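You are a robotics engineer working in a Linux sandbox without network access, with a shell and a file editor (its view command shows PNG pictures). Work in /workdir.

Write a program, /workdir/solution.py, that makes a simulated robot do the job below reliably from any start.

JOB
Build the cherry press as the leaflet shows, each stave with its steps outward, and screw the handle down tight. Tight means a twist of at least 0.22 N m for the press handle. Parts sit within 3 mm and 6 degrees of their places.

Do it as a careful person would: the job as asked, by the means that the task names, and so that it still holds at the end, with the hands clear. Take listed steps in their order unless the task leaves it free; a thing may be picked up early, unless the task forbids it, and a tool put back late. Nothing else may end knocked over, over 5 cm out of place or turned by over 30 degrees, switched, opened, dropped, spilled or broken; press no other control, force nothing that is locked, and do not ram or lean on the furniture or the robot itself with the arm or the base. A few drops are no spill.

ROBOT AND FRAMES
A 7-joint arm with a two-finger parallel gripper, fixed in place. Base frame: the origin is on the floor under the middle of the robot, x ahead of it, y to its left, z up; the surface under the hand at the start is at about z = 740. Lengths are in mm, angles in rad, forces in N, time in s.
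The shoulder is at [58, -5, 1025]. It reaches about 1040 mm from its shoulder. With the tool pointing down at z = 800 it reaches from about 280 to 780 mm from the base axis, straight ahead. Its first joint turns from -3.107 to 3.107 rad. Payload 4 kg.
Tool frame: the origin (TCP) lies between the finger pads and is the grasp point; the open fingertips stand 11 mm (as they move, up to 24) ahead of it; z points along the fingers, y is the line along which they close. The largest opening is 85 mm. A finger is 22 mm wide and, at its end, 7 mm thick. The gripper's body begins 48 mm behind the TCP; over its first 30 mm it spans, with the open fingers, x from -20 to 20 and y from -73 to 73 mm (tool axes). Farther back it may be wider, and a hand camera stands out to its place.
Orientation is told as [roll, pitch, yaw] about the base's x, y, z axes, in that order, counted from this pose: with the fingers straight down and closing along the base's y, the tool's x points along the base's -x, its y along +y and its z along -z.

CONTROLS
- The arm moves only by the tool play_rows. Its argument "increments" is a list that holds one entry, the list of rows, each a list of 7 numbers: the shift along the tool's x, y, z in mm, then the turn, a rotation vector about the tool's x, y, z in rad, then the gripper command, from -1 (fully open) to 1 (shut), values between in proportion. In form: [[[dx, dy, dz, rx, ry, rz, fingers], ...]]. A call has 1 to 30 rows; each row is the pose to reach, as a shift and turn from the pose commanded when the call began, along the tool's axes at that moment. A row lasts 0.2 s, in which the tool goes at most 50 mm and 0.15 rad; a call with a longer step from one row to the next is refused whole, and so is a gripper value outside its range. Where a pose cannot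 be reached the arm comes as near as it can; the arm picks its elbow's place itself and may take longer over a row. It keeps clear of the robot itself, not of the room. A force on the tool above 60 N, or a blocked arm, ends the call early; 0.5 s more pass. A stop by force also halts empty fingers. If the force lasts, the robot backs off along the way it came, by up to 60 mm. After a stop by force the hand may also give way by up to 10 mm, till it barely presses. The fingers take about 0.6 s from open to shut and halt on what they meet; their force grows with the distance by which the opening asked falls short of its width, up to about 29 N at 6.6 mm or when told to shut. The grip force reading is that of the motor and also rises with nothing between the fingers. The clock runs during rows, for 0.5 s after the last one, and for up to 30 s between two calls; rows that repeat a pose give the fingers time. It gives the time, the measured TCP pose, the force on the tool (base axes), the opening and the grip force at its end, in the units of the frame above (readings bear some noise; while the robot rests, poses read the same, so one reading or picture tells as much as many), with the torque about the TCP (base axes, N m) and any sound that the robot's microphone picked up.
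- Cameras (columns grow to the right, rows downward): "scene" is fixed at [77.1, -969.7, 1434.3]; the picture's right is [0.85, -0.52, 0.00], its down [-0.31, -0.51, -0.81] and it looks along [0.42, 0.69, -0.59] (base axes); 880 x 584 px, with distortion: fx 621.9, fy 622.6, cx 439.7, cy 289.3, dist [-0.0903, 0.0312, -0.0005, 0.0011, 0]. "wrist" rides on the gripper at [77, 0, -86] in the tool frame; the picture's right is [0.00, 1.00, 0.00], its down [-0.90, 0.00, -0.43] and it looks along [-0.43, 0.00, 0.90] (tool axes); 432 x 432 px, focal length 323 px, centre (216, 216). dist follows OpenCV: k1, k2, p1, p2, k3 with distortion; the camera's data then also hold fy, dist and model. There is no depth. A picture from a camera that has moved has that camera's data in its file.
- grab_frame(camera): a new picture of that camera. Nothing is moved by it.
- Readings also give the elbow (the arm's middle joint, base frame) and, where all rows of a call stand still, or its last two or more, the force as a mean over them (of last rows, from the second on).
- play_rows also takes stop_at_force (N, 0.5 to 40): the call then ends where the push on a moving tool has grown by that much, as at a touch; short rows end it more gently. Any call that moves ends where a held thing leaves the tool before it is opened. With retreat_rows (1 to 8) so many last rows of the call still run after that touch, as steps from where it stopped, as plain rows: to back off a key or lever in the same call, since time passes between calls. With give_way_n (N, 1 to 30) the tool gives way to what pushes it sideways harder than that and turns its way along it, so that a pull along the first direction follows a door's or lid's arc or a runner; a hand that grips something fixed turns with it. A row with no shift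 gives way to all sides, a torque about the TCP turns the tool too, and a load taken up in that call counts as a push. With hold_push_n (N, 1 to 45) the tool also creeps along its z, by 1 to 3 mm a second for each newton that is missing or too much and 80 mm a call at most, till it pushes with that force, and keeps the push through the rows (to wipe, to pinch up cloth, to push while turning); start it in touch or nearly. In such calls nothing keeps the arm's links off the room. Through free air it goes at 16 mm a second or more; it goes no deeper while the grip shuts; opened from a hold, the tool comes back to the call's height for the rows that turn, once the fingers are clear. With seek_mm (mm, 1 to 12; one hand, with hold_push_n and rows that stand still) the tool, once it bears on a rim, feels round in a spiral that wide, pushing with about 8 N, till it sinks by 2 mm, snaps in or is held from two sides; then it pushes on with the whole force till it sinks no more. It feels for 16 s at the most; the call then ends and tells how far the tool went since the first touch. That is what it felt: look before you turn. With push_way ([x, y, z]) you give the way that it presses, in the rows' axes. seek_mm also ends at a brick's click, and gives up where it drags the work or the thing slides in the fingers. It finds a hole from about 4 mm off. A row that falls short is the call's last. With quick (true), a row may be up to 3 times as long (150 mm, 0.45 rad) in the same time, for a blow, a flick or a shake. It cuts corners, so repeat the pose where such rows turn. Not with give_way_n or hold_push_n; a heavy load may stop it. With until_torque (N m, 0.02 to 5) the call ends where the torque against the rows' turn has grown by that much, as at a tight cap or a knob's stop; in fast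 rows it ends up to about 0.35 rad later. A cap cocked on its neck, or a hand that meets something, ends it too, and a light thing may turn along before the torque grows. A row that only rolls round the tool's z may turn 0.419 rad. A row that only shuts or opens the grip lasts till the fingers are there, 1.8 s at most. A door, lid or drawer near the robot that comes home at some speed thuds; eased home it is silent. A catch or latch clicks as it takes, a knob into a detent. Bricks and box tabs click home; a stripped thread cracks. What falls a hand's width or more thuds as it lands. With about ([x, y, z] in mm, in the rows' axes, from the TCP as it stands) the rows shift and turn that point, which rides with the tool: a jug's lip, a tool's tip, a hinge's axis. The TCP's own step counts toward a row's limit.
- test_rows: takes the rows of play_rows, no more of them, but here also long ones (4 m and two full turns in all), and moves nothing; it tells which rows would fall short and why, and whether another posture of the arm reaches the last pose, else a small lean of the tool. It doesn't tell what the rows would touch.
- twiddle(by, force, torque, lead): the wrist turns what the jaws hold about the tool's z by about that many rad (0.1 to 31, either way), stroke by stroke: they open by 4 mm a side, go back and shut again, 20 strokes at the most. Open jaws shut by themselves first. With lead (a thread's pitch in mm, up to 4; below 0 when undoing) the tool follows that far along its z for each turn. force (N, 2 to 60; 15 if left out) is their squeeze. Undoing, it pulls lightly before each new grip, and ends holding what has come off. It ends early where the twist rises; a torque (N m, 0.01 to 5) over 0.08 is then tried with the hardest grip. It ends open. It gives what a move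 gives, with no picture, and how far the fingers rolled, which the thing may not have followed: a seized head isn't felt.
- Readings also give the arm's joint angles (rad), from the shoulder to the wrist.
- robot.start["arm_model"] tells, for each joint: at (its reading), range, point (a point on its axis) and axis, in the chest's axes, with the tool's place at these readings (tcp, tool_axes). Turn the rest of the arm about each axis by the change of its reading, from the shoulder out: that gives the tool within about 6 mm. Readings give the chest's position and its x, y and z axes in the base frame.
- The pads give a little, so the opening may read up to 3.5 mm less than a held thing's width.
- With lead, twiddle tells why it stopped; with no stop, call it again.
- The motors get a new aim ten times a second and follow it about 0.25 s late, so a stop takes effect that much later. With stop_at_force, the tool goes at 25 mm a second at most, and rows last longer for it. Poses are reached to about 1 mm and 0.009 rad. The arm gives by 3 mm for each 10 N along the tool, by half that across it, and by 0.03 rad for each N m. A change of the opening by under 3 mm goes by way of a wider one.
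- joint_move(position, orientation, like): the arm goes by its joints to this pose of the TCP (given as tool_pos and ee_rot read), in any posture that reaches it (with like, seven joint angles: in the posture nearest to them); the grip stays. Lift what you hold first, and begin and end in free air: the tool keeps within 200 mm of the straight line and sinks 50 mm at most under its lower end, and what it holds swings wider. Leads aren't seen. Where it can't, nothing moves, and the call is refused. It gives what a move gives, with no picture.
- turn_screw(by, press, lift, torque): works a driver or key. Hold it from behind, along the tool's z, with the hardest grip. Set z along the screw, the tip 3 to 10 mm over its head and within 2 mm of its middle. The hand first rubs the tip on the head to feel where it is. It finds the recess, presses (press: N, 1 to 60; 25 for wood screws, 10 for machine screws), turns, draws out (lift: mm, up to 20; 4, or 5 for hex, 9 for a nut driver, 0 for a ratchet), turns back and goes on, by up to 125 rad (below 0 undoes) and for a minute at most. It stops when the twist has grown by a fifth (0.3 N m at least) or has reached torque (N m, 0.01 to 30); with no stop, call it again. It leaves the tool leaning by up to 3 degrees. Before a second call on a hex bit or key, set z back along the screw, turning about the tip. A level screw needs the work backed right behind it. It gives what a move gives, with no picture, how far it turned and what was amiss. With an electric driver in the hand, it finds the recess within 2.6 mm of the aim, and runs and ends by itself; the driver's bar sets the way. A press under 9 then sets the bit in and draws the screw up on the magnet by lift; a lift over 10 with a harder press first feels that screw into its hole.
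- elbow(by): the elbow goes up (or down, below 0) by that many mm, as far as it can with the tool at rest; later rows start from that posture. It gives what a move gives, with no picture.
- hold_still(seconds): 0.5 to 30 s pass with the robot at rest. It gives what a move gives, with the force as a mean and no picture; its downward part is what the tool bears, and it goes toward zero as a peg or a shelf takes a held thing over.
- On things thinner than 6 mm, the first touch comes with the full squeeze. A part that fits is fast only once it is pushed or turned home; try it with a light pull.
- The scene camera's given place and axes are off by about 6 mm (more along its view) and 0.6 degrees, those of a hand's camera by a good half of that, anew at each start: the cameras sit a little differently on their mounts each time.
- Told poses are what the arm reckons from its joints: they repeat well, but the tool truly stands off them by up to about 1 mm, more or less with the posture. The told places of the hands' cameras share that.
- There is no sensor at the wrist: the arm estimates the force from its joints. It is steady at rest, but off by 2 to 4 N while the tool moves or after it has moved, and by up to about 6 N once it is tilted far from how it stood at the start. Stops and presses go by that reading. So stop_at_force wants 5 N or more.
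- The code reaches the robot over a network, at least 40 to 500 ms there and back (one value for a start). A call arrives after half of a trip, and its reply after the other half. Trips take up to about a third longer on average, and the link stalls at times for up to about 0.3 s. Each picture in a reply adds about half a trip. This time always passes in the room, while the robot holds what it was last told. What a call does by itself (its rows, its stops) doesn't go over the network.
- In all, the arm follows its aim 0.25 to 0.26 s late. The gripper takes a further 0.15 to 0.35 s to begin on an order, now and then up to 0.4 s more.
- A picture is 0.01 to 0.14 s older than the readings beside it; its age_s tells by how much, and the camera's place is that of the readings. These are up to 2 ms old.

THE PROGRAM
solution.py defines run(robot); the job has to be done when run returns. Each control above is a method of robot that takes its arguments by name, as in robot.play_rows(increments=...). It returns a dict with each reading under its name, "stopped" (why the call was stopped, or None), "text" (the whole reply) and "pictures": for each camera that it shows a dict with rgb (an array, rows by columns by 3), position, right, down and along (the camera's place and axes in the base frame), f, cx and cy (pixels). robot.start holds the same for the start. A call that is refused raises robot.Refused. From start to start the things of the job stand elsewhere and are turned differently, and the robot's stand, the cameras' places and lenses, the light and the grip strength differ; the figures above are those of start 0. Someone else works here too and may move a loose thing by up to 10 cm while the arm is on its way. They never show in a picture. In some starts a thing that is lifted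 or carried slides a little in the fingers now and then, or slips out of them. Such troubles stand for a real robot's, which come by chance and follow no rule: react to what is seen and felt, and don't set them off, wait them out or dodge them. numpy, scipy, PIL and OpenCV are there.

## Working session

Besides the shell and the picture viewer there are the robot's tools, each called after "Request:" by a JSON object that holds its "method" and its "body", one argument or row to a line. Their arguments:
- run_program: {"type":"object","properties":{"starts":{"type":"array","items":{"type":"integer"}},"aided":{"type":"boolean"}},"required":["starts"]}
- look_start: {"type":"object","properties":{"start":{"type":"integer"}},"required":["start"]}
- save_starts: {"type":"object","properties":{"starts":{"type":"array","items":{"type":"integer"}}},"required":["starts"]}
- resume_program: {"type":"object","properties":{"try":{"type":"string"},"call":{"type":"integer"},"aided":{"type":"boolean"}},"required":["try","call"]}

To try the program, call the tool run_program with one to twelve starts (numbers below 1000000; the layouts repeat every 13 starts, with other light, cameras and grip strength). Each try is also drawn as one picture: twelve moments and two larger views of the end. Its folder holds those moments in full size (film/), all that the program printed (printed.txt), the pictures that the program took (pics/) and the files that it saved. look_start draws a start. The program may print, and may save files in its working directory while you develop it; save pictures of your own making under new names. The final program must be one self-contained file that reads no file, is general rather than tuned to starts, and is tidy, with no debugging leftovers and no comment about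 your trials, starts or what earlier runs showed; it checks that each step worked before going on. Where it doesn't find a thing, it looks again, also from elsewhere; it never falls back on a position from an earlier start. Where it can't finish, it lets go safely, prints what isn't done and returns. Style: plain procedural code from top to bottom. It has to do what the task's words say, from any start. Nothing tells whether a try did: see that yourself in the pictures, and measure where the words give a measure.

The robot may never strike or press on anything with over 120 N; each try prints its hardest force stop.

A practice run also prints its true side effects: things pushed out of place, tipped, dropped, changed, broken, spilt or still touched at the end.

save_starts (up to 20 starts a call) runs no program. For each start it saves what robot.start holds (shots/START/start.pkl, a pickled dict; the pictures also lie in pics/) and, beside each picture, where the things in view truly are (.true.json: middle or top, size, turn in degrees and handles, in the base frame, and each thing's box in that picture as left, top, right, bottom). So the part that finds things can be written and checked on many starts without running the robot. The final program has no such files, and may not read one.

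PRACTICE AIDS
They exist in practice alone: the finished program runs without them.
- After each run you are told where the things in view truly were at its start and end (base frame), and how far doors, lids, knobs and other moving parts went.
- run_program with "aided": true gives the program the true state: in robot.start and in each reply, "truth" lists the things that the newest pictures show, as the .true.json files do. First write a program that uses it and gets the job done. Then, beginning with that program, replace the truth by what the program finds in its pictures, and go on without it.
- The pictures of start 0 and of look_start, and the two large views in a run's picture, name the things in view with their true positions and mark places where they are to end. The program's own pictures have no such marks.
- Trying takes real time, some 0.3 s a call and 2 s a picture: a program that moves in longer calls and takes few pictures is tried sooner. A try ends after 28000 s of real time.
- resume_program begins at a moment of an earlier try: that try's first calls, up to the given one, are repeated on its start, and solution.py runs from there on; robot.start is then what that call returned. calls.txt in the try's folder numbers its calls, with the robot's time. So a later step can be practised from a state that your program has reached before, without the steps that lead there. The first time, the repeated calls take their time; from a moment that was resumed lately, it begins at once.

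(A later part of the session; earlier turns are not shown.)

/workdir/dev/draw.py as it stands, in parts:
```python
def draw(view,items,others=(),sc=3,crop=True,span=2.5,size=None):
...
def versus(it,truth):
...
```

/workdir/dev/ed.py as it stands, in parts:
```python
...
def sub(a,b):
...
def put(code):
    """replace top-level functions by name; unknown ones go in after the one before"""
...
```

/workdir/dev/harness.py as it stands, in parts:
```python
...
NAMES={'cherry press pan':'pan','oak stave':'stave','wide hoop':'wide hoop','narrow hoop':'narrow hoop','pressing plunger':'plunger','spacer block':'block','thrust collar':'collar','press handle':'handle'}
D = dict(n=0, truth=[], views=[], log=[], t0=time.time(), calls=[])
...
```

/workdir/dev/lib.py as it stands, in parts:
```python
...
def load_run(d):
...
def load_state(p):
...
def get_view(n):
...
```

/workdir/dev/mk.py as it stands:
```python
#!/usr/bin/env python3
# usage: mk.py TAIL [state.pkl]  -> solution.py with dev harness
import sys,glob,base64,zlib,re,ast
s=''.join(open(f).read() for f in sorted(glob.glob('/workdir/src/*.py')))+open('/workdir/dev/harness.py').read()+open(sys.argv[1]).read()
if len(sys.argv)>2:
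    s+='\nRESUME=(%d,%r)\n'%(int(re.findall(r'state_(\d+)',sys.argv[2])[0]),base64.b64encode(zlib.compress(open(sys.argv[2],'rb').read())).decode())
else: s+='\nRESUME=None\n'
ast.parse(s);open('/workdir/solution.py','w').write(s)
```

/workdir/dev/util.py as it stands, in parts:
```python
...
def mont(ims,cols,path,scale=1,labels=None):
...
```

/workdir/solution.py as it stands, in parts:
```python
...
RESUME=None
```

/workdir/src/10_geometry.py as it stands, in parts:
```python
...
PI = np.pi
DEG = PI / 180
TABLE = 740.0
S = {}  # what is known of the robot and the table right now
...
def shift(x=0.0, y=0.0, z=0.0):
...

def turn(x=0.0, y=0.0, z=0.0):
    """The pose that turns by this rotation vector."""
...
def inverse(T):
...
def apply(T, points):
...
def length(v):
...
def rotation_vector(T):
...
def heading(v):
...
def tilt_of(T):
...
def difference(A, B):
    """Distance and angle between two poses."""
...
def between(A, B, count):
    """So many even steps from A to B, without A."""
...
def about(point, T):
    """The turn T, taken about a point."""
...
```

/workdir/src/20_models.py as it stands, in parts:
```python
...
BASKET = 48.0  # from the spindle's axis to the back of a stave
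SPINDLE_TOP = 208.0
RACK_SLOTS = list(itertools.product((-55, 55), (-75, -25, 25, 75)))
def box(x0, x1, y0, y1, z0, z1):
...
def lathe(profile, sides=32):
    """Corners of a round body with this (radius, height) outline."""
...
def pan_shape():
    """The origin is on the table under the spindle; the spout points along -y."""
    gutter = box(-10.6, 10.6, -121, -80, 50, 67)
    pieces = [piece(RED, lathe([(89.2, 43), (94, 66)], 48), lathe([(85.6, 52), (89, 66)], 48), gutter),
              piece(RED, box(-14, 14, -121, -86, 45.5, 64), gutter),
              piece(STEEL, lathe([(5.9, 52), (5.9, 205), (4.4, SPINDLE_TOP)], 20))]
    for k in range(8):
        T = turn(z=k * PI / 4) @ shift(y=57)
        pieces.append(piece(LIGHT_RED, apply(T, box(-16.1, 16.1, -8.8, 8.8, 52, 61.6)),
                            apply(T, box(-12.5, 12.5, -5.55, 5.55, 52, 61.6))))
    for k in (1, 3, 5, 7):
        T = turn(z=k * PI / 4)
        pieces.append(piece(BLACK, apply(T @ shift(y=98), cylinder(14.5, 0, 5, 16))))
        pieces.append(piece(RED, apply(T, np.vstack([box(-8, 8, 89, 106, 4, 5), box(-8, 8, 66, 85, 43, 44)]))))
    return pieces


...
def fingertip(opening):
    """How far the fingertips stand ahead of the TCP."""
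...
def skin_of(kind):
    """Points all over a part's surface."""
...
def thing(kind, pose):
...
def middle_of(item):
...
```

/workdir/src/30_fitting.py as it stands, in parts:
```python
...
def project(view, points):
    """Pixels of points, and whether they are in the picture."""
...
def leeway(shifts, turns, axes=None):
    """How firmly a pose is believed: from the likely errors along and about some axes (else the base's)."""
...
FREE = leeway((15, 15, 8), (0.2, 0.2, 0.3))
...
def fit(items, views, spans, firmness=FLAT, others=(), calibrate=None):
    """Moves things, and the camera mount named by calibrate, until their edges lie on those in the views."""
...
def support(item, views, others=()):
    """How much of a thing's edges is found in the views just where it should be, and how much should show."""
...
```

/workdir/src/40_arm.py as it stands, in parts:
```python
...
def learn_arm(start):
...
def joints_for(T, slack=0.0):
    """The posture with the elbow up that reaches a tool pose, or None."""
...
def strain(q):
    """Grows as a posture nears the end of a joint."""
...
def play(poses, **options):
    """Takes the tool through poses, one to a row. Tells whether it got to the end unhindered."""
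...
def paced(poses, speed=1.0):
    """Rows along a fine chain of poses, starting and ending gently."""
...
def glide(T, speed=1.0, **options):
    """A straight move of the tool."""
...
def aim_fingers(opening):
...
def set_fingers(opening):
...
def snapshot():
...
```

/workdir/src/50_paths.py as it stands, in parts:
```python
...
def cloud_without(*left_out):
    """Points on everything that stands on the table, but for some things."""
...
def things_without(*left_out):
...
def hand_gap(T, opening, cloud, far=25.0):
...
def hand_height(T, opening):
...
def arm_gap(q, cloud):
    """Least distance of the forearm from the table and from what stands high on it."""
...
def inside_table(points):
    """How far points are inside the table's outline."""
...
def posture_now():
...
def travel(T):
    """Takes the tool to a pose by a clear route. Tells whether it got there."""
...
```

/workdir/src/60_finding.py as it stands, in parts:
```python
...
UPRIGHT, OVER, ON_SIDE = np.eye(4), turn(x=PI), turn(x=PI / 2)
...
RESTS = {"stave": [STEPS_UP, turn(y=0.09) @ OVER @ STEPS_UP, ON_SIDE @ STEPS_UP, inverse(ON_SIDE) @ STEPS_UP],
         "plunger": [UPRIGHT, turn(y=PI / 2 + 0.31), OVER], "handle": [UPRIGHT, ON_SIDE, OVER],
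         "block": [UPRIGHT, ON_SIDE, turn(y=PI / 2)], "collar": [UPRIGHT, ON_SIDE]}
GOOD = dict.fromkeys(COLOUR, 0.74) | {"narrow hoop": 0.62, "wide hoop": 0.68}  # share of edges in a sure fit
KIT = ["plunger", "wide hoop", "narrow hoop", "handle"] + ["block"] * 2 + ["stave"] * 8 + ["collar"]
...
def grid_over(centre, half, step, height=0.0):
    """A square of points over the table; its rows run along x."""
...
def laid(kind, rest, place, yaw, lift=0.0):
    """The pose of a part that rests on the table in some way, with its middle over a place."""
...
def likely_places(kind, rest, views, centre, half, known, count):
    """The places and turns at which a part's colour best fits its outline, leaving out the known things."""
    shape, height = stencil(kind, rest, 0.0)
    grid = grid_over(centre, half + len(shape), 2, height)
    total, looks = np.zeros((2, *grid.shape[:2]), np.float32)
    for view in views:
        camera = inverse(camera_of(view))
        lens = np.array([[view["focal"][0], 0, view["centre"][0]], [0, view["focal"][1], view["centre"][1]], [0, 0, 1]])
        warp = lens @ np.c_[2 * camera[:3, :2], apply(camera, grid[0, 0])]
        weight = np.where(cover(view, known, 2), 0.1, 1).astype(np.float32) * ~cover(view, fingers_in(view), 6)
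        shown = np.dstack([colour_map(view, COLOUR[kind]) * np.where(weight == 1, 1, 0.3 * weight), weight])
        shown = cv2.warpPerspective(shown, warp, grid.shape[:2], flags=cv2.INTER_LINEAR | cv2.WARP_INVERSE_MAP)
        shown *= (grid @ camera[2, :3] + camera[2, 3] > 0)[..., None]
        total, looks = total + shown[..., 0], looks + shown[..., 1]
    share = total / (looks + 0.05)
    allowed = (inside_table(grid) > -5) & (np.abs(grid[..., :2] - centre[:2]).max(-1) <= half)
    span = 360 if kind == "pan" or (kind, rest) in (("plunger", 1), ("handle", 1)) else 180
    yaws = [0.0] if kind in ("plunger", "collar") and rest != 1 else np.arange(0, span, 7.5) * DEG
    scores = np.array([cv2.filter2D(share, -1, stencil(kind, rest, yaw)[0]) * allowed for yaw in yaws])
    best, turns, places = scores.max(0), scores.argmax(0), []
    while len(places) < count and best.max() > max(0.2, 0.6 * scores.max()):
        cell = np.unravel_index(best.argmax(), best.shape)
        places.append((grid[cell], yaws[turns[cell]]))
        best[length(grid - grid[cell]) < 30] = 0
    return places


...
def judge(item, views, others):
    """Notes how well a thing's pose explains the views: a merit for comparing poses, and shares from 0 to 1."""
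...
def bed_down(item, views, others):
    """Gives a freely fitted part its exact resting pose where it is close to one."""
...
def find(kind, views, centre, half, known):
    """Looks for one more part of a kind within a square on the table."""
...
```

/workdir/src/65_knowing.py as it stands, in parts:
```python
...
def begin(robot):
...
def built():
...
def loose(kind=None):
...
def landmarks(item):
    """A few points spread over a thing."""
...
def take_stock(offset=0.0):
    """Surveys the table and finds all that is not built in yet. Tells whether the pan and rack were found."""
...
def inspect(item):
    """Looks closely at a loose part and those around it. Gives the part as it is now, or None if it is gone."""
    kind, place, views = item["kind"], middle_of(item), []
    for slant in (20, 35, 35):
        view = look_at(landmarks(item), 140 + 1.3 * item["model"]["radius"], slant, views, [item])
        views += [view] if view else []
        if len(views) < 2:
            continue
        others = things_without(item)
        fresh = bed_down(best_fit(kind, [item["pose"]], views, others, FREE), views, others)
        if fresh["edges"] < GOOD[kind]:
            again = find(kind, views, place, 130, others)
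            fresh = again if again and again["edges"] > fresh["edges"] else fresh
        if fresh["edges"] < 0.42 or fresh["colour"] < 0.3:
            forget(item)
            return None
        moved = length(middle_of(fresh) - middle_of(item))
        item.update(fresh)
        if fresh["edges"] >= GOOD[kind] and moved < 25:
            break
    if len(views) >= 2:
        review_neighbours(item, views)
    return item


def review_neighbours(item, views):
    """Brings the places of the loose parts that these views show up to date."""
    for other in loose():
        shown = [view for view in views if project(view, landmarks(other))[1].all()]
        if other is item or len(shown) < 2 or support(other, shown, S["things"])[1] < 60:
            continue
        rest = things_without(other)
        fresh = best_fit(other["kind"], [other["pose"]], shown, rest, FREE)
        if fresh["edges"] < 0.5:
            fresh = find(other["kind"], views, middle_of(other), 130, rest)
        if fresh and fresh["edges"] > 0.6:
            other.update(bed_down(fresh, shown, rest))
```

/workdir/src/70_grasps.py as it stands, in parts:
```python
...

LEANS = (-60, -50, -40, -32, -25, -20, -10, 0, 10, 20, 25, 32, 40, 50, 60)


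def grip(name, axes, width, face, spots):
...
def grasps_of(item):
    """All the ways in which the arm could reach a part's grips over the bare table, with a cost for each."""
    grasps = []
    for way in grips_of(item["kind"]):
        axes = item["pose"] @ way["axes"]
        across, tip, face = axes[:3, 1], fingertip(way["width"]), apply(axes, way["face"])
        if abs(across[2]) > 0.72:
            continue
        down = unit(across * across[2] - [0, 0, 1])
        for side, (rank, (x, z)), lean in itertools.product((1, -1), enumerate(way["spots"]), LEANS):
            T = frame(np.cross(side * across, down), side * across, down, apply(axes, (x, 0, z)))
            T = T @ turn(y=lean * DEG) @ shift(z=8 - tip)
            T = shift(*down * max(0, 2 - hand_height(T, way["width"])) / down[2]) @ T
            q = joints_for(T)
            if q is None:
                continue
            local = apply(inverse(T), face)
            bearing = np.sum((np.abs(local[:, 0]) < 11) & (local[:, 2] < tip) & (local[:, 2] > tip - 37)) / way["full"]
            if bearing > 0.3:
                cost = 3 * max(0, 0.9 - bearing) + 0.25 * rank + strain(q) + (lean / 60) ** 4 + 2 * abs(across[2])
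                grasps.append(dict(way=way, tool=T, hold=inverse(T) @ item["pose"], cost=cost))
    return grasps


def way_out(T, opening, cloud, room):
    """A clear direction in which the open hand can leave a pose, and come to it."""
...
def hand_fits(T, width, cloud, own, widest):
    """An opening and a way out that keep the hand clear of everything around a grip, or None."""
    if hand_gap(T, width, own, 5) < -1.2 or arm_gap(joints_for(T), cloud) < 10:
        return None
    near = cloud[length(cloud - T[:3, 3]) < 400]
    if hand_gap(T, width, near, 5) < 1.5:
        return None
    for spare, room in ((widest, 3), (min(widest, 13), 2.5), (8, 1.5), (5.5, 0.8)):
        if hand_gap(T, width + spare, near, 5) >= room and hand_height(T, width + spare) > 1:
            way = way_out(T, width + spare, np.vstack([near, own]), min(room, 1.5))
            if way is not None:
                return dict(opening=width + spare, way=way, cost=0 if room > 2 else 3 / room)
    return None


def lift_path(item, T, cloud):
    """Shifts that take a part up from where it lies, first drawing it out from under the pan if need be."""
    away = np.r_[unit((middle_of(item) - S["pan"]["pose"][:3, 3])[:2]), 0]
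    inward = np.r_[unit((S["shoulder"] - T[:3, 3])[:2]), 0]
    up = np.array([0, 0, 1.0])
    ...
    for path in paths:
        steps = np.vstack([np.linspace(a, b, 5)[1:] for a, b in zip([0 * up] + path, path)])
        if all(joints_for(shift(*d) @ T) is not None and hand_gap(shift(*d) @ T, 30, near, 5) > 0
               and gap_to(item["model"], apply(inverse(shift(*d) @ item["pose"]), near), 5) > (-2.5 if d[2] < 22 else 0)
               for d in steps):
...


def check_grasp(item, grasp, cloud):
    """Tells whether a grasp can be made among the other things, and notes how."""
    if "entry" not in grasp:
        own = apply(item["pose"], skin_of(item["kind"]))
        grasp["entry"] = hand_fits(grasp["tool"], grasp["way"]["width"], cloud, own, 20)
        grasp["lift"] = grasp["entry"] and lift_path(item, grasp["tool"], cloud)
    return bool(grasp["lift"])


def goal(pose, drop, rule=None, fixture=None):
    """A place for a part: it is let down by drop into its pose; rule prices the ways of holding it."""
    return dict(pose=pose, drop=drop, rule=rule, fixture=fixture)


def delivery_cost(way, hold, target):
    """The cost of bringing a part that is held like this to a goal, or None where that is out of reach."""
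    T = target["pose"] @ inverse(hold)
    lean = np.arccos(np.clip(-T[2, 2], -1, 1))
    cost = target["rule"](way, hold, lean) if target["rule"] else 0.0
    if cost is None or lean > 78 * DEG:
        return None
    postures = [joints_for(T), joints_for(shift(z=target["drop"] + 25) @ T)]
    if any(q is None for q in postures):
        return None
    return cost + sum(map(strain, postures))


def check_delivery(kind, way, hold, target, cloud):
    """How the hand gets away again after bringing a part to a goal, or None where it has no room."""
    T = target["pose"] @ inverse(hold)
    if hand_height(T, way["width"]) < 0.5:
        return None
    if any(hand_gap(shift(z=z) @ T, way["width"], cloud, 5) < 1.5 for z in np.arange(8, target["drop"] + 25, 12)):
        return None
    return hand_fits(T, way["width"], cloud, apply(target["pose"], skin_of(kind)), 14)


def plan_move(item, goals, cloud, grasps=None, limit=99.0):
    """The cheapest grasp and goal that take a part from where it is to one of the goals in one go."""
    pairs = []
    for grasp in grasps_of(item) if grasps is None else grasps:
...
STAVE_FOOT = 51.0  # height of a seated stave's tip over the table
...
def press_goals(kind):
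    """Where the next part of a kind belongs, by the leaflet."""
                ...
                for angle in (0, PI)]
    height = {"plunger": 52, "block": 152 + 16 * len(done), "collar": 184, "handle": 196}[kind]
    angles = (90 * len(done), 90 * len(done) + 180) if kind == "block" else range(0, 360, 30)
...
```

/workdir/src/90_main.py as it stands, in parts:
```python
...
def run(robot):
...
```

View /workdir/v/a.png

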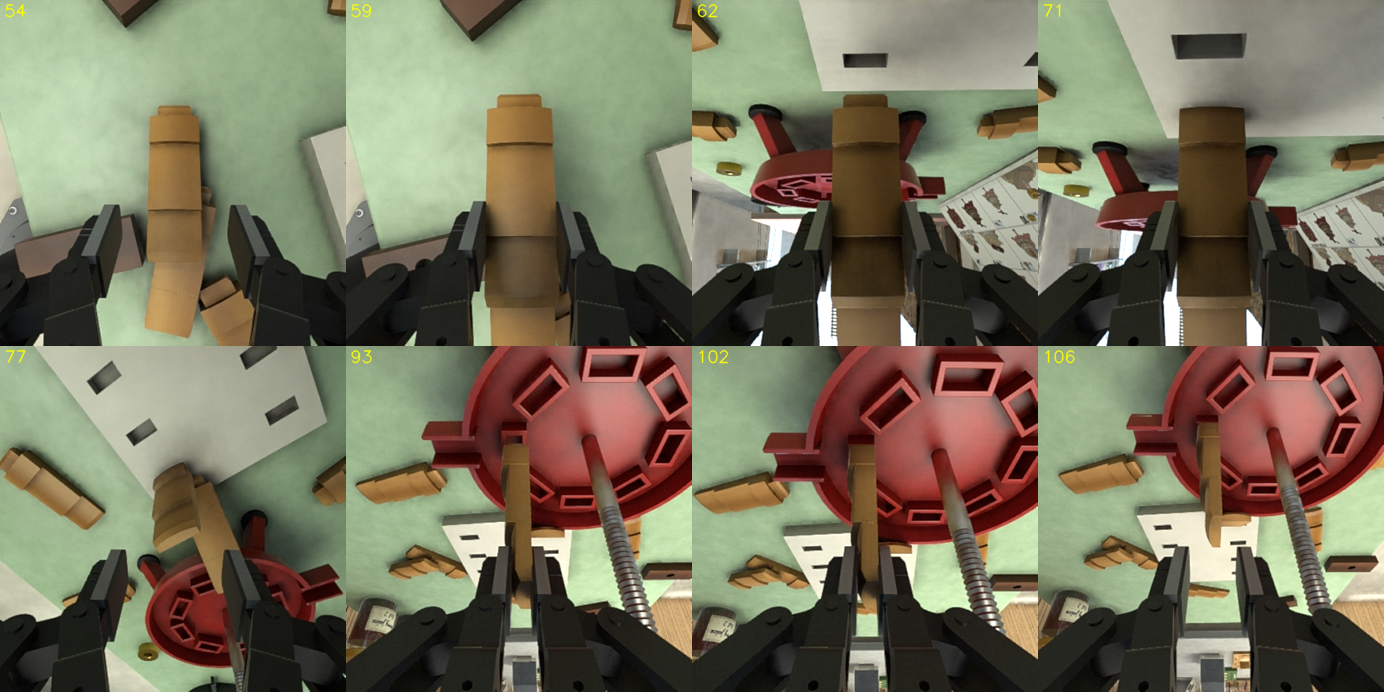

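```bash
cd /workdir && python3 - <<'EOF'
exec(open('dev/ed.py').read())
put('''
def check_grasp(item, grasp, cloud):
    """Tells whether a grasp can be made among the other things without pinching any of them, and notes how."""
    if "lift" not in grasp:
        T, width = grasp["tool"], grasp["way"]["width"]
        beside = np.abs(apply(inverse(T), cloud)) - (11, width / 2 + 3, fingertip(width))
        spare = length(np.maximum(beside, 0)).min(initial=99)
        entry = spare > 1.5 and hand_fits(T, width, cloud, apply(item["pose"], skin_of(item["kind"])), 20)
        grasp["lift"] = entry and lift_path(item, T, cloud)
        if entry:
            grasp["entry"] = dict(entry, cost=entry["cost"] + 0.4 * max(0, 9 - spare))
    return bool(grasp["lift"])

def goal(pose, drop, rule=None, fixture=None, onward=()):
    """A place for a part: it is let down by drop into its pose; rule prices the ways of holding it.

    From a place that is only a stop on the way, the part has to go on to one of the onward goals.
    """
    return dict(pose=pose, drop=drop, rule=rule, fixture=fixture, onward=onward)

def onward_cost(kind, target, cloud):
    if "later" not in target:
        plan = target["onward"] and plan_move(thing(kind, target["pose"]), target["onward"], cloud)
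        target["later"] = plan["cost"] if plan else 0 if not target["onward"] else DEAD_END + tilt_of(target["pose"])
    return target["later"]

def around(cloud, point):
    """The points that the hand or forearm might touch while it works at a place."""
    return cloud[(np.abs(cloud[:, :2] - point[:2]).max(1) < 170 + 2 * (cloud[:, 2] - TABLE))]

def check_delivery(kind, way, hold, target, cloud):
    """How the hand gets away again after bringing a part to a goal, or None where it has no room."""
    T = target["pose"] @ inverse(hold)
    if hand_height(T, way["width"]) < 0.5:
        return None
    if "near" not in target:
        target["near"] = around(cloud, target["pose"][:3, 3])
    if any(hand_gap(shift(z=z) @ T, way["width"], target["near"], 5) < 1.5 for z in np.arange(8, target["drop"] + 25, 12)):
        return None
    leave = hand_fits(T, way["width"], target["near"], apply(target["pose"], skin_of(kind)), 14)
    return leave and dict(leave, cost=leave["cost"] + onward_cost(kind, target, cloud))

def plan_move(item, goals, cloud, limit=99.0):
    """The cheapest grasp and goal that take a part from where it is to one of the goals in one go."""
    near, pairs, usable = around(cloud, middle_of(item)), [], 0
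    for grasp in sorted(grasps_of(item), key=lambda grasp: grasp["cost"]):
        if len(goals) > 30 and (usable > 40 or not check_grasp(item, grasp, near)):
            continue
        usable += 1
        for target in goals:
            cost = delivery_cost(grasp["way"], grasp["hold"], target, grasp["posture"])
            if cost is not None:
                pairs.append((grasp["cost"] + cost, grasp, target))
    best, checks, hope = dict(cost=limit), 0, 0
    for cost, grasp, target in sorted(pairs, key=lambda pair: pair[0]):
        if cost + hope >= best["cost"] or checks > 200:
            break
        if check_grasp(item, grasp, near) and cost + grasp["entry"]["cost"] + target.get("later", 0) < best["cost"]:
            checks += 1
            leave = check_delivery(item["kind"], grasp["way"], grasp["hold"], target, cloud)
            if leave and cost + grasp["entry"]["cost"] + leave["cost"] < best["cost"]:
                best = dict(cost=cost + grasp["entry"]["cost"] + leave["cost"], grasp=grasp, goal=target, goals=goals)
                hope = min(target["later"], 2.5 + 0.05 * checks)
    return best if "grasp" in best else None

def delivery_cost(way, hold, target, start):
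    """The cost of bringing a part that is held like this from a posture to a goal, or None where that is out of reach."""
    lean = np.arccos(min(1, max(-1, -hold[2, :3] @ target["pose"][2, :3])))
    cost = target["rule"](way, hold, lean) if lean < 78 * DEG else None
    if cost is None:
        return None
    T = target["pose"] @ inverse(hold)
    low = joints_for(T)
    high = None if low is None else joints_for(shift(z=target["drop"] + 25) @ T)
    return None if high is None else cost + strain(low) + strain(high) + 0.15 * length(low - start)

def rule_for_rack(way, hold, lean):
    """Best held with the hand half way over and the tenon in the camera's sight."""
    return (max(0, lean - 45 * DEG) / (22 * DEG)) ** 2 + (1.5 if hold[0, 2] > 0 else 0)

def rule_for_table(way, hold, lean):
    return (lean / (55 * DEG)) ** 4

def rack_goals(cloud):
    """The rack's free slots."""
    rack, sockets, goals = S["rack"], press_goals("stave"), []
    above = apply(inverse(rack["pose"]), cloud[cloud[:, 2] > TABLE + 20])[:, :2]
    for (x, y), angle in itertools.product(RACK_SLOTS, (0, PI)):
        if not np.any(np.all(np.abs(above - (x, y)) < (22, 15), 1)):
            pose = rack["pose"] @ shift(x, y, 7) @ turn(z=angle) @ shift(y=-9)
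            goals.append(goal(pose, 11, rule_for_rack, rack, sockets))
    return goals

def table_goals(item, cloud, onward):
    """Free places well within reach at which a part can be laid down."""
    kind, grid = item["kind"], grid_over(S["table middle"], S["table half"], 15).reshape(-1, 3)
    room = np.minimum(cKDTree(cloud[:, :2]).query(grid[:, :2])[0], inside_table(grid) - 25) - item["model"]["radius"]
    reach = length(grid[:, :2] - S["shoulder"][:2])
    cost = ((reach - 560) / 130) ** 2 - np.minimum(room, 60) / 40 + length(grid - middle_of(item)) / 350 + 99 * (room < 10)
    rests = RESTS.get(kind, [UPRIGHT])[:1 if kind != "stave" and tilt_of(item["pose"]) < 1 else None]
    goals = []
    for _ in range(4):
        place = grid[cost.argmin()]
        if cost.min() < 50:
            goals += [goal(laid(kind, rest, place, yaw * DEG), 0, rule_for_table, None, onward)
                      for rest in rests for yaw in range(0, 360, 30)]
        cost[length(grid - place) < 80] = 99
    return goals

def plan_for(item):
    """The next move for a loose part: into the press, else into the rack, else to a better place on the table."""
    cloud, goals = cloud_without(item), press_goals(item["kind"])
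    plan = plan_move(item, goals, cloud)
    if plan is None and item["kind"] == "stave":
        goals = rack_goals(cloud)
        plan = plan_move(item, goals, cloud, DEAD_END)
    if plan is None or plan["cost"] > 5.5:
        plan = plan_move(item, table_goals(item, cloud, goals), cloud, plan["cost"] - 2.5 if plan else 99) or plan
    return plan

def plan_delivery(goals):
    """The best of some goals for the part as it is held now, and the hand's way out from there."""
    cloud, here = cloud_without(), posture_now()
    costs = [delivery_cost(S["way"], S["in hand"], target, here) for target in goals]
    options = [(cost + target.get("later", 3), cost, target) for cost, target in zip(costs, goals) if cost is not None]
    best = 99, None, None
    for outlook, cost, target in sorted(options, key=lambda option: option[0]):
        leave = outlook < best[0] and check_delivery(S["held"]["kind"], S["way"], S["in hand"], target, cloud)
        if leave and cost + leave["cost"] < best[0]:
            best = cost + leave["cost"], target, leave
    return best[1:]
''')
sub('''    if "later" not in target:
        plan = target["onward"] and plan_move(thing(kind, target["pose"]), target["onward"], cloud)
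        target["later"] = plan["cost"] if plan else 0 if not target["onward"] else DEAD_END + tilt_of(target["pose"])
''','''    if "later" not in target:
        plan = plan_move(thing(kind, target["pose"]), target["onward"], cloud)
        target["later"] = plan["cost"] if plan else DEAD_END + tilt_of(target["pose"])
''')
sub('fixture=fixture, onward=onward)','fixture=fixture, onward=onward) | ({} if onward else {"later": 0})')
sub('def goal(pose, drop, rule=None, fixture=None, onward=()):','def goal(pose, drop, rule, fixture, onward=()):')
sub('grasps.append(dict(way=way, tool=T, hold=','grasps.append(dict(way=way, tool=T, posture=q, hold=')
sub('32, 40, 50, 60)\n','32, 40, 50, 60)\nDEAD_END = 14.0  # the cost of a stop from which no way leads on\n')
sub('{"plunger": 52, "block": 152 + 16 * len(done), "collar": 184, "handle": 196}','{"plunger": 50, "block": 150 + 16 * len(done), "collar": 182, "handle": 194}')
sub('lathe([(85.6, 52), (89, 66)], 48)','lathe([(85.1, 50), (89, 66)], 48)')
sub('lathe([(5.9, 52), (5.9, 205)','lathe([(5.9, 50), (5.9, 205)')
sub('box(-16.1, 16.1, -8.8, 8.8, 52, 61.6)','box(-16.1, 16.1, -8.8, 8.8, 50, 61.8)')
sub('box(-12.5, 12.5, -5.55, 5.55, 52, 61.6)','box(-12.5, 12.5, -5.55, 5.55, 50, 61.8)')
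sub('''    near = cloud[length(cloud - T[:3, 3]) < 400]
    if hand_gap(T, width, near, 5) < 1.5:''','''    near = cloud
    if hand_gap(T, width, near, 5) < 1.5:''')
sub('''    near = cloud[length(cloud - T[:3, 3]) < 400]
    paths''','''    near = cloud
    paths''')
EOF
cat > dev/plans.py <<'EOF'
exec(open('/workdir/dev/lib.py').read())
def main():
  for p in sys.argv[1:]:
    load_state(p)
    for item in loose():
        t=time.time();p=plan_for(item)
        print(item['kind'],middle_of(item).round(),p and '%s %s %.2f (%.2f) %s'%((p['goal']['fixture'] or {'kind':'table'})['kind'],p['grasp']['way']['name'],p['cost'],p['goal']['later'],p['goal']['pose'][:2,3].round()),'t%.1f'%(time.time()-t))
if os.environ.get('PROF'):
    import cProfile,pstats;cProfile.run('main()','/tmp/prof');pstats.Stats('/tmp/prof').sort_stats('cumtime').print_stats('src',16)
else: main()
EOF
PROF=1 python3 dev/plans.py runs/008_start0/state_0046.pkl | cut -c1-130
```

```text
plunger [ 723. -581.  790.] pan stem 2.06 (0.00) [ 578. -175.] t0.2
wide hoop [ 433. -475.  748.] pan lug 0.12 (0.00) [ 578. -175.] t0.2
narrow hoop [ 645. -379.  748.] pan lug 0.15 (0.00) [ 578. -175.] t0.1
handle [ 553. -670.  756.] table askew 0.64 (0.42) [ 730. -270.] t1.3
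block [491. 317. 748.] pan width 0.23 (0.00) [ 578. -175.] t0.1
block [387. 132. 748.] pan width 0.39 (0.00) [ 578. -175.] t0.0
stave [664. 248. 749.] rack width 2.81 (0.99) [703. 153.] t0.3
stave [771. -98. 749.] table width 2.93 (2.72) [637. 314.] t2.6
stave [782.  83. 749.] None t0.3
stave [ 423. -116.  749.] table width 2.85 (2.58) [595. 414.] t2.6
stave [484.  34. 749.] rack width 2.66 (0.83) [601. -20.] t0.3
stave [466. 167. 763.] rack width 1.39 (0.83) [601. -20.] t0.4
stave [829.  86. 756.] rack width 1.74 (0.82) [599.  30.] t2.2
stave [1074.   65.  761.] None t0.1
collar [ 410. -259.  746.] pan rim 0.37 (0.00) [ 578. -175.] t0.4
Wed Dec 23 15:56:11 2026    /tmp/prof

         6947045 function calls (6946109 primitive calls) in 11.230 seconds

   Ordered by: cumulative time
   List reduced from 276 to 80 due to restriction <'src'>
   List reduced from 80 to 16 due to restriction <16>

   ncalls  tottime  percall  cumtime  percall filename:lineno(function)
       15    0.002    0.000   11.073    0.738 /workdir/src/70_grasps.py:254(plan_for)
    87/28    0.055    0.001   10.844    0.387 /workdir/src/70_grasps.py:166(plan_move)
   729/62    0.006    0.000    7.485    0.121 /workdir/src/70_grasps.py:153(check_delivery)
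   187/56    0.003    0.000    7.039    0.126 /workdir/src/70_grasps.py:129(onward_cost)
       87    0.415    0.005    3.367    0.039 /workdir/src/70_grasps.py:42(grasps_of)
     6916    0.070    0.000    2.989    0.000 /workdir/src/50_paths.py:25(hand_gap)
    66225    1.285    0.000    2.953    0.000 /workdir/src/40_arm.py:15(joints_for)
    97624    0.396    0.000    2.840    0.000 /workdir/src/70_grasps.py:141(delivery_cost)
     2184    0.049    0.000    2.680    0.001 /workdir/src/70_grasps.py:108(check_grasp)
     8135    0.886    0.000    2.535    0.000 /workdir/src/50_paths.py:14(gap_to)
      764    0.009    0.000    2.410    0.003 /workdir/src/70_grasps.py:76(hand_fits)
      524    0.015    0.000    1.296    0.002 /workdir/src/70_grasps.py:66(way_out)
   138792    0.200    0.000    1.276    0.000 /workdir/src/10_geometry.py:32(turn)
     3268    0.004    0.000    1.262    0.000 /workdir/src/70_grasps.py:71(<genexpr>)
      289    0.017    0.000    1.067    0.004 /workdir/src/70_grasps.py:91(lift_path)
     1570    0.015    0.000    1.006    0.001 /workdir/src/70_grasps.py:101(<genexpr>)
```

```bash
cd /workdir && cat > dev/det.py <<'EOF'
exec(open('/workdir/dev/lib.py').read())
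def survey_views(d):
    load_run(d);V=[]
    for n in sorted(VIEWS):
        if VIEWS[n]['things']: break
        V.append(get_view(n))
    return V
for d in [x for a in sys.argv[1:] for x in sorted(glob.glob('runs/'+a))]:
    n=int(d.split('start')[1].strip('/'))%13
    truth=json.load(open(f'shots/{n}/pics/000_scene.true.json'))['things']
    learn_arm(pickle.load(open(f'shots/{n}/start.pkl','rb')));S['scene mount']=np.eye(4)
    V=survey_views(d);t=time.time();S.pop('rack',None)
    survey=lambda offset=0:V;set_fingers=lambda o:0;calibrate=lambda v:0
    if os.environ.get('DBG'):
        _bf=best_fit
        def best_fit(*a):
            r=_bf(*a);print('    try',versus(r,truth),middle_of(r).round());return r
    take_stock()
    print(d,len(S['things']),'t%.0f'%(time.time()-t),'outline',S['outline'][:,2].round())
    for it in S['things']:
        c=[t for t in truth if NAMES.get(t['name'])==it['kind']]
        if it['kind'] not in('pan','rack') and (not c or min(length(t['centre']-middle_of(it)) for t in c)>2.5 or it['edges']<0.66): print('  ',versus(it,truth))
im=draw(V[0],S['things'],crop=False,sc=1.2)
for p in project(V[0],S['clutter'])[0]: cv2.circle(im,(int(p[0]*1.2),int(p[1]*1.2)),0,(255,255,0))
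mont([im],1,'v/a.png')
EOF
DBG=1 python3 dev/det.py 008_start0 | tail -22
```

```text
    try plunge e0.83 c0.88 (724,-582) d[-0.3 0.9 0.0] yaw 0.0 tilt 0.0/0 up0.0 [ 724. -581.  790.]
    try wide h e0.76 c0.68 (433,-476) d[0.3 1.0 0.0] yaw 0.5 tilt 0.0/0 up-0.0 [ 433. -475.  748.]
    try narrow e0.82 c0.81 (645,-380) d[-0.3 0.9 -0.0] yaw 0.2 tilt 0.0/0 up-0.0 [ 645. -379.  748.]
    try handle e0.87 c0.63 (553,-671) d[-0.3 1.0 0.1] yaw 0.4 tilt 0.0/0 up0.0 [ 553. -670.  756.]
    try block  e0.85 c0.77 (492,317) d[-1.1 0.3 -0.0] yaw 0.4 tilt 0.0/0 up0.0 [491. 317. 748.]
    try block  e0.81 c0.73 (387,131) d[-0.4 1.0 0.0] yaw -0.2 tilt 0.0/0 up0.0 [387. 132. 748.]
    try stave  e0.93 c0.87 (665,247) d[-0.8 1.1 -0.3] yaw -0.0 tilt 90.0/90 up1.0 [664. 248. 749.]
    try stave  e0.91 c0.85 (771,-98) d[-0.4 0.5 0.2] yaw 0.6 tilt 90.0/90 up1.0 [771. -97. 749.]
    try stave  e0.93 c0.78 (423,-117) d[-0.3 0.7 0.3] yaw 0.5 tilt 90.1/90 up1.0 [ 423. -116.  749.]
    try stave  e0.76 c0.88 (783,82) d[-1.1 1.5 0.7] yaw -0.4 tilt 90.1/90 up1.0 [782.  83. 750.]
    try stave  e0.87 c0.86 (485,33) d[-0.9 1.4 0.4] yaw -0.0 tilt 90.0/90 up1.0 [484.  34. 749.]
    try stave  e0.76 c0.90 (466,166) d[-0.3 0.8 -0.2] yaw 0.3 tilt 70.2/70 up0.9 [466. 167. 763.]
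    try stave  e0.87 c0.88 (830,86) d[-0.8 0.6 -0.6] yaw 0.8 tilt 79.6/79 up1.0 [829.  87. 756.]
    try stave  e0.46 c0.81 (830,86) d[246.1 -136.1 -0.1] yaw 58.9 tilt 90.0/79 up0.8 [1076.  -50.  757.]
    try stave  e0.34 c0.84 (830,86) d[244.0 -20.0 3.4] yaw -22.8 tilt 84.9/79 up-0.0 [1074.   66.  760.]
    try stave  e0.45 c0.80 (830,86) d[246.2 -172.4 -0.1] yaw 59.0 tilt 89.9/79 up0.8 [1076.  -86.  757.]
    try stave  e0.48 c0.84 (830,86) d[247.1 -21.3 -1.5] yaw 60.1 tilt 87.1/79 up-0.9 [1077.   65.  756.]
    try stave  e0.43 c0.81 (830,86) d[244.3 -135.2 2.4] yaw 59.1 tilt 95.0/79 up0.8 [1074.  -49.  759.]
    try stave  e0.46 c0.84 (830,86) d[247.7 10.1 -2.3] yaw -121.1 tilt 90.1/79 up-0.8 [1078.   96.  755.]
    try collar e0.84 c0.81 (411,-260) d[-0.6 1.3 0.0] yaw -0.0 tilt 0.0/0 up-0.0 [ 410. -259.  746.]
runs/008_start0 17 t28 outline [ -770. -1080.   350.  -470.]
   stave  e0.48 c0.84 (830,86) d[247.1 -21.3 -1.5] yaw 60.1 tilt 87.1/79 up-0.9
```

```bash
cd /workdir && cat > src/80_skills.py <<'EOF'

# ---------------------------------------------------------------- handling parts

def report(*words):
    pass


def creep(corners, force):
    """Moves slowly through (pose, mm a row) corners, or till the push has grown by that force."""
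    poses = [S["aim"]]
    for T, step in corners:
        gap, angle = difference(poses[-1], T)
        poses += between(poses[-1], T, int(max(gap / step, angle / 0.05)) + 1)
    return play(poses[1:], stop_at_force=force)


def refit(item, view, firmness):
    """A copy of a thing, fitted to one more view."""
    others = things_without(item) + ([S["held"]] if S["held"] and S["held"] is not item else [])
    fresh = thing(item["kind"], item["pose"])
    fit([fresh], [view], (7, 4, 2.5, 2), firmness, others)
    return judge(fresh, [view], others)


def squared_up(hold):
    """The nearest hold that has the gripped faces flat on both pads."""
    across = (hold @ S["way"]["axes"])[:3, 1]
    hold = about((0, 0, 15), turn(*np.cross(across * np.sign(across[1]), [0, 1, 0]))) @ hold
    return shift(y=-(hold @ S["way"]["axes"])[1, 3]) @ hold


def still_held():
    if S["held"] and S["opening"] < max(1.5, 0.45 * S["way"]["width"]):
        print(f"The {S['held']['kind']} slipped out of the fingers.")
        S["held"] = None
    return S["held"] is not None


def check_hold():
    """Finds how the held part sits in the fingers. Gives the view, or None if the part is gone."""
    if not still_held():
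        return None
    item, view, hold = S["held"], snapshot(), squared_up(S["in hand"])
    tool = view["pose"]
    item["pose"] = tool @ hold
    fresh = refit(item, view, leeway((2, 0.3, 2), (0.004, 0.1, 0.004), tool))
    if fresh["edges"] < GOOD[item["kind"]]:
        guesses = [tool @ shift(x, 0, z) @ about((0, 0, 15), turn(y=angle)) @ hold
                   for x, z in ((0, 0), (0, 6), (6, 0), (-6, 0)) for angle in (0, 0.15, -0.15, 0.35, -0.35)]
        slid = best_fit(item["kind"], guesses, [view], S["things"], leeway((8, 0.3, 8), (0.004, 0.3, 0.004), tool))
        if slid["edges"] > fresh["edges"] + 0.08 and slid["merit"] > fresh["merit"]:
            report("slid", fresh["edges"], fresh["merit"], slid["merit"])
            fresh = slid
    item.update(fresh)
    S["in hand"] = inverse(tool) @ fresh["pose"]
    report("hold", fresh["edges"], apply(S["in hand"], item["model"]["middle"]) - apply(hold, item["model"]["middle"]), rotation_vector(S["in hand"] @ inverse(hold)) / DEG, S["opening"])
    return view


def pick(item, grasp):
    """Takes up a part, unless it is no longer where it was. Tells whether it is held."""
    T, way, width = grasp["tool"], grasp["entry"]["way"], grasp["way"]["width"]
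    aim_fingers(grasp["entry"]["opening"])
    if not travel(shift(*45 * way) @ T):
        return False
    fresh = refit(item, snapshot(), leeway((2, 2, 0.05), (1e-3, 1e-3, 0.03)))
    offset = middle_of(fresh) - middle_of(item)
    report("pregrasp", fresh["edges"], fresh["colour"], offset)
    if fresh["edges"] < 0.42 or length(offset) > 4:
        return False
    T = shift(*offset) @ T
    if creep([(shift(*8 * way) @ T, 5), (T, 3)], 8):
        set_fingers(0)
        if width - 4.5 < S["opening"] < width + 2.5 and S["opening"] > 1.5:
            forget(item)
            S.update({"held": item, "way": grasp["way"], "in hand": inverse(S["tool"]) @ T @ grasp["hold"]})
            play(paced([T] + [shift(*step) @ T for step in grasp["lift"]], 0.3))
            return check_hold() is not None
        report("bad grip", S["opening"], width)
        set_fingers(max(grasp["entry"]["opening"], S["opening"] + 6))
    glide(shift(*45 * way) @ T, 0.5)
    return False


def plan_delivery(goals):
    """The best of some goals for the part as it is held now, and the hand's way out from there."""
    cloud, here = cloud_without(), posture_now()
    costs = [delivery_cost(S["way"], S["in hand"], target, here) for target in goals]
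    options = [(cost + target.get("later", 3), cost, target) for cost, target in zip(costs, goals) if cost is not None]
    best = 99, None, None
    for outlook, cost, target in sorted(options, key=lambda option: option[0]):
        leave = outlook < best[0] and check_delivery(S["held"]["kind"], S["way"], S["in hand"], target, cloud)
        if leave and cost + leave["cost"] < best[0]:
            best = cost + leave["cost"], target, leave
    return best[1:]


def let_go(leave):
    item = S["held"]
    play([S["tool"]])
    item["pose"] = S["tool"] @ S["in hand"]
    set_fingers(leave["opening"])
    S["things"].append(item)
    S["held"] = None
    glide(shift(*45 * leave["way"]) @ S["aim"], 0.4)


def sight_goal(target, view):
    """A goal's pose as this view shows it."""
    fixture = target["fixture"]
    if fixture is None:
        return target["pose"]
    seen = refit(fixture, view, leeway((2, 2, 1), (0.003, 0.003, 0.02)))
    pose = seen["pose"] @ target["seat"]
    report("fixture", seen["edges"], pose[:3, 3] - target["pose"][:3, 3], rotation_vector(pose @ inverse(target["pose"])) / DEG)
    if seen["edges"] < 0.45:
        return None
    set_pose(fixture, shift(*seen["pose"][:2, 3], TABLE) @ turn(z=heading(seen["pose"][:, 0])))
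    return pose


def let_down(pose, drop):
    """Lets the held part down into a pose. Tells whether it is seen to be there."""
    T, item = pose @ inverse(S["in hand"]), S["held"]
    glide(shift(z=drop + 5) @ T, 0.4)
    corners = [(shift(z=drop - 5) @ T, 2.5), (shift(z=4) @ T, 5)] if drop > 15 else []
    creep(corners + [(shift(z=-4) @ T, 2.5)], 9)
    report("down", S["tool"][:3, 3] - T[:3, 3], S["reply"]["force"])
    if check_hold() is None:
        return False
    off = apply(item["pose"], item["model"]["hull"]) - apply(pose, item["model"]["hull"])
    return off[:, 2].max() < 4


def deliver(goals):
    """Brings the held part to the best of some goals, still holding it. Gives that goal and the way out, or None."""
    for x, y in ((0, 0), (0, 0), (1.5, 0), (-1.5, 0), (0, 1.5), (0, -1.5), (0, 0)):
        target, leave = plan_delivery(goals) if still_held() else (None, None)
        if target is None:
            break
        hold = S["in hand"]
        view = travel(shift(z=target["drop"] + 25) @ target["pose"] @ inverse(hold)) and check_hold()
        pose = sight_goal(target, view) if view else None
        gap, angle = difference(inverse(hold), inverse(S["in hand"]))
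        if pose is None or gap > 3 or angle > 3 * DEG:
            continue
        if let_down(shift(x, y) @ pose, target["drop"]):
            return target, leave
        glide(shift(z=max(5, view["pose"][2, 3] - S["tool"][2, 3])) @ S["tool"], 0.3)
    return None, None

EOF
cat > src/90_main.py <<'EOF'

# ---------------------------------------------------------------- the job

STEPS = ["stave"] * 8 + ["wide hoop", "narrow hoop", "plunger", "block", "block", "collar", "handle"]


def checkpoint():
    pass


def build_in(kind):
    for attempt in range(8):
        checkpoint()
        items = sorted(loose(kind), key=lambda item: item.get("tries", 0) * 20 - middle_of(item)[2] - 30 * item.get("moved", 0))
        if not items:
            return False
        item = items[0] if items[0].pop("sure", False) else inspect(items[0])
        if item is None:
            continue
        plan = plan_for(item)
        report("plan", item, plan and ((plan["goal"]["fixture"] or {}).get("kind"), plan["grasp"]["way"]["name"], plan["cost"]))
        if plan and pick(item, plan["grasp"]):
            target, leave = deliver(plan["goals"])
            if target is None:
                return False
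            if kind == "handle" and target["fixture"]:
                return True
            let_go(leave)
            item.update(moved=1, sure=target["fixture"] is S["rack"], pose=target["pose"])
            if target["fixture"] is S["pan"]:
                fresh = refit(item, snapshot(), FREE)
                report("left", fresh, middle_of(fresh) - middle_of(item), rotation_vector(inverse(item["pose"]) @ fresh["pose"]) / DEG)
                item["seat"] = target["seat"]
                return True
        else:
            item["tries"] = item.get("tries", 0) + 1
    return False


def run(robot):
    begin(robot)
    take_stock()
    for kind in STEPS:
        build_in(kind)
EOF
python3 - <<'EOF'
exec(open('dev/ed.py').read())
put('''
def goal(seat, drop, rule, fixture, onward=()):
    """A place for a part, in a fixture's axes: it is let down into it by drop; rule prices the ways of holding it.

    From a place that is only a stop on the way, the part has to go on to one of the onward goals.
    """
    target = dict(seat=seat, pose=fixture["pose"] @ seat if fixture else seat, drop=drop, rule=rule, fixture=fixture)
    return dict(target, onward=onward) if onward else dict(target, later=0)

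def press_goals(kind):
    """Where the next part of a kind belongs, by the leaflet."""
    pan, done = S["pan"], [item["seat"] for item in built() if item["kind"] == kind]
    if kind == "stave":
        seats = [turn(z=k * PI / 4) @ shift(0, BASKET, STAVE_FOOT) for k in range(0, 8, 2 if len(done) < 4 else 1)]
        return [goal(seat, 11, rule_for_socket, pan) for seat in seats
                if all(difference(seat, other)[0] > 15 for other in done)]
    if kind.endswith("hoop"):
        step = 31 if kind == "wide hoop" else 76
        return [goal(shift(z=STAVE_FOOT + step) @ turn(z=angle), 107 - step, rule_for_hoop, pan) for angle in (0, PI)]
    height = {"plunger": 50, "block": 150 + 16 * len(done), "collar": 182, "handle": SPINDLE_TOP}[kind]
    angles = (90 * len(done), 90 * len(done) + 180) if kind == "block" else range(0, 360, 30)
    rule = rule_for_handle if kind == "handle" else rule_for_spindle
    return [goal(shift(z=height) @ turn(z=angle * DEG), SPINDLE_TOP - height, rule, pan) for angle in angles]

def forget(item):
    S["things"] = things_without(item)

def set_pose(item, pose):
    """Notes a thing's new pose; what is built in goes along with the pan."""
    item["pose"] = pose
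    for part in built():
        part["pose"] = S["pan"]["pose"] @ part["seat"]

def hand_fits(T, width, cloud, own, widest):
    """An opening and a way out that keep the hand clear of everything around a grip, or None."""
    if hand_gap(T, width + 2, own, 5) < -0.7 or arm_gap(joints_for(T), cloud) < 10 or hand_gap(T, width, cloud, 5) < 1.5:
        return None
    for spare, room in ((widest, 3), (min(widest, 13), 2.5), (8, 1.5), (5.5, 0.8)):
        if hand_gap(T, width + spare, cloud, 5) >= room:
            way = way_out(T, width + spare, np.vstack([cloud, own]), min(room, 1.5))
            if way is not None:
                return dict(opening=width + spare, way=way, cost=0 if room > 2 else 3 / room)
    return None
''')
sub('''            pose = rack["pose"] @ shift(x, y, 7) @ turn(z=angle) @ shift(y=-9)
            goals.append(goal(pose, 11, rule_for_rack, rack, sockets))''','''            goals.append(goal(shift(x, y, 7) @ turn(z=angle) @ shift(y=-9), 11, rule_for_rack, rack, sockets))''')
sub('''    near = cloud
    paths''','''    paths''')
sub('30, near, 5) > 0','30, cloud, 5) > 0');sub('item["pose"]), near), 5)','item["pose"]), cloud), 5)')
sub('if hand_height(T, way["width"]) < 0.5:','if hand_height(T, way["width"]) < -1:')
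sub('''    allowed = (inside_table(grid) > -5) & (np.abs(grid[..., :2] - centre[:2]).max(-1) <= half)
''','''    allowed = (inside_table(grid) > -5) & (np.abs(grid[..., :2] - centre[:2]).max(-1) <= half)
    allowed &= length(grid[..., :2] - S["shoulder"][:2]) < 985
''')
sub('''    if len(views) >= 2:
        review_neighbours(item, views)
''','''    if len(views) >= 2:
        review_neighbours(item, views)
        look_for_strays(views, middle_of(item), 110)
''')
put('''
def review_neighbours(item, views):
    """Brings the places of the loose parts that these views show up to date."""
    for other in loose():
        shown = [view for view in views if project(view, landmarks(other))[1].all()]
        if other is item or len(shown) < 2 or support(other, shown, S["things"])[1] < 60:
            continue
        rest = things_without(other)
        fresh = best_fit(other["kind"], [other["pose"]], shown, rest, FREE)
        if fresh["edges"] < 0.5:
            other["edges"] = fresh["edges"]
            fresh = find(other["kind"], views, middle_of(other), 130, rest)
        if fresh and fresh["edges"] > 0.6:
            other.update(bed_down(fresh, shown, rest))

def look_for_strays(views, centre, half):
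    """Looks in some views for the parts that are missing or in doubt."""
    for kind in dict.fromkeys(KIT):
        weakest = min(loose(kind), key=lambda item: item["edges"], default=None)
        missing = sum(item["kind"] == kind for item in S["things"]) < KIT.count(kind)
        if missing or weakest and weakest["edges"] < 0.55:
            stray = find(kind, views, centre, half, S["things"])
            if stray and stray["edges"] > 0.6:
                S["things"] = things_without(None if missing else weakest) + [stray]
''')
EOF
cat > dev/t2.py <<'EOF'
def dev_main(robot):
    if not RESUME:
        begin(robot); take_stock()
        report('stock',len(S['things']),min(t['edges'] for t in S['things']))
    for kind in STEPS[len(built()):]:
        if not build_in(kind): print('failed',kind);return
    checkpoint()
EOF
cat > dev/t3.py <<'EOF'
def dev_main(robot):
    S['aim']=S['tool']
    for it in built():
        it['seat']=shift(z=-2)@it['seat']
    set_pose(S['pan'],S['pan']['pose'])
    if not build_in('handle'): return
    checkpoint()
    ax=(S['aim']@S['in hand'])[:3,3]
    total=0
    for stroke in range(14):
        for k in range(4):
            T=S['aim'].copy();T[2,3]=S['tool'][2,3]-3
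            ok=play([about(ax,turn(z=-a))@T for a in np.linspace(0,PI/4,5)[1:]],until_torque=0.5);total+=45
            report('turn',total,(S['tool']@S['in hand'])[:3,3],S['reply']['force'],S['reply']['moment'],S['reply']['joint angles'][6],S['opening'])
            if not ok: break
        if not ok: break
        play([S['tool']]);set_fingers(50);T=S['aim']
        play([shift(z=15)@T,shift(z=32)@T]+[shift(z=32)@about(ax,turn(z=a))@T for a in np.linspace(0,PI,10)]+[shift(z=z)@about(ax,turn(z=PI))@T for z in (32,32,15,0)])
        if stroke<2: snapshot()
        set_fingers(0)
    snapshot();checkpoint()
    for k in range(8):
        play([about(ax,turn(z=-0.04))@S['aim']]*3)
        report('tight',heading(S['tool'][:,0])/DEG,S['tool'][:3,3],S['reply']['moment'],S['opening'],[t['yaw'] for t in D['truth'] if 'stave' not in t['name'] and 'hoop' not in t['name']])
    snapshot()
    play([S['tool']]);set_fingers(50);glide(shift(z=60)@S['aim']);snapshot()
EOF
dev/mk.py dev/t3.py runs/008_start13/state_0181.pkl; (sleep 100; top -b -n1 | head -12 > /tmp/top.txt) > /dev/null 2>&1 &
```

```text
(no output)
```

Request:
{"method": "resume_program", "body": {
  "try": "008_start13",
  "call": 181,
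  "aided": true
}}

```text
start 13: the program ran to its end; ended at 365 s after 36 calls; force stops 0; side effects: cp handle is still touched; picture: runs/009_start13/film.png
truly, at the start (base frame, mm): cherry press pan middle [592.0, -177.0, 844.0], turned 87.0 degrees; oak stave middle [455.0, 108.0, 747.0], turned 154.0 degrees; oak stave middle [771.0, -98.0, 749.0], turned 105.0 degrees; oak stave middle [783.0, 82.0, 749.0], turned 43.0 degrees; oak stave middle [485.0, 33.0, 749.0], turned 13.0 degrees; oak stave middle [466.0, 166.0, 763.0], turned -16.0 degrees; oak stave middle [665.0, 247.0, 749.0], turned -113.0 degrees; oak stave middle [830.0, 86.0, 757.0], turned -59.0 degrees; oak stave middle [423.0, -117.0, 749.0], turned -93.0 degrees; wide hoop middle [433.0, -476.0, 748.0], turned 70.0 degrees; narrow hoop middle [645.0, -380.0, 748.0], turned -90.0 degrees; pressing plunger middle [724.0, -582.0, 790.0], turned -76.0 degrees; spacer block middle [387.0, 131.0, 748.0], turned 178.0 degrees; spacer block middle [492.0, 317.0, 748.0], turned -156.0 degrees; thrust collar middle [411.0, -260.0, 746.0], turned -64.0 degrees; press handle middle [553.0, -671.0, 756.0], turned 128.0 degrees
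truly, at the end (base frame, mm): cherry press pan middle [592.0, -177.0, 844.0], turned 87.0 degrees; oak stave middle [455.0, 108.0, 747.0], turned 154.0 degrees; oak stave middle [771.0, -98.0, 749.0], turned 105.0 degrees; oak stave middle [783.0, 82.0, 749.0], turned 43.0 degrees; oak stave middle [485.0, 33.0, 749.0], turned 13.0 degrees; oak stave middle [466.0, 166.0, 763.0], turned -16.0 degrees; oak stave middle [665.0, 247.0, 749.0], turned -113.0 degrees; oak stave middle [830.0, 86.0, 757.0], turned -59.0 degrees; oak stave middle [423.0, -117.0, 749.0], turned -93.0 degrees; wide hoop middle [433.0, -476.0, 748.0], turned 70.0 degrees; narrow hoop middle [645.0, -380.0, 748.0], turned -90.0 degrees; pressing plunger middle [577.0, -176.0, 840.0], turned 8.0 degrees; spacer block middle [577.0, -176.0, 898.0], turned 87.0 degrees; spacer block middle [578.0, -176.0, 914.0], turned 177.0 degrees; thrust collar middle [578.0, -176.0, 928.0], turned -33.0 degrees; press handle middle [578.0, -176.0, 960.0], turned 177.0 degrees
Traceback (most recent call last):
  File "solution.py", line 1754, in run
    dev_main(spy)
    ~~~~~~~~^^^^^
  File "solution.py", line 1773, in dev_main
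    ok=play([about(ax,turn(z=-a))@T for a in np.linspace(0,PI/4,5)[1:]],until_torque=0.5);total+=45
  File "solution.py", line 583, in play
    reply = note(S["robot"].play_rows(increments=[rows], **options))
                 ~~~~~~~~~~~~~~~~~~~~^^^^^^^^^^^^^^^^^^^^^^^^^^^^^^
  File "solution.py", line 1721, in g
    out = f(**kw); D['n'] += 1
Refused: row 1 steps farther than a row can; nothing moved

calls 216 real 173 cpu 6
```

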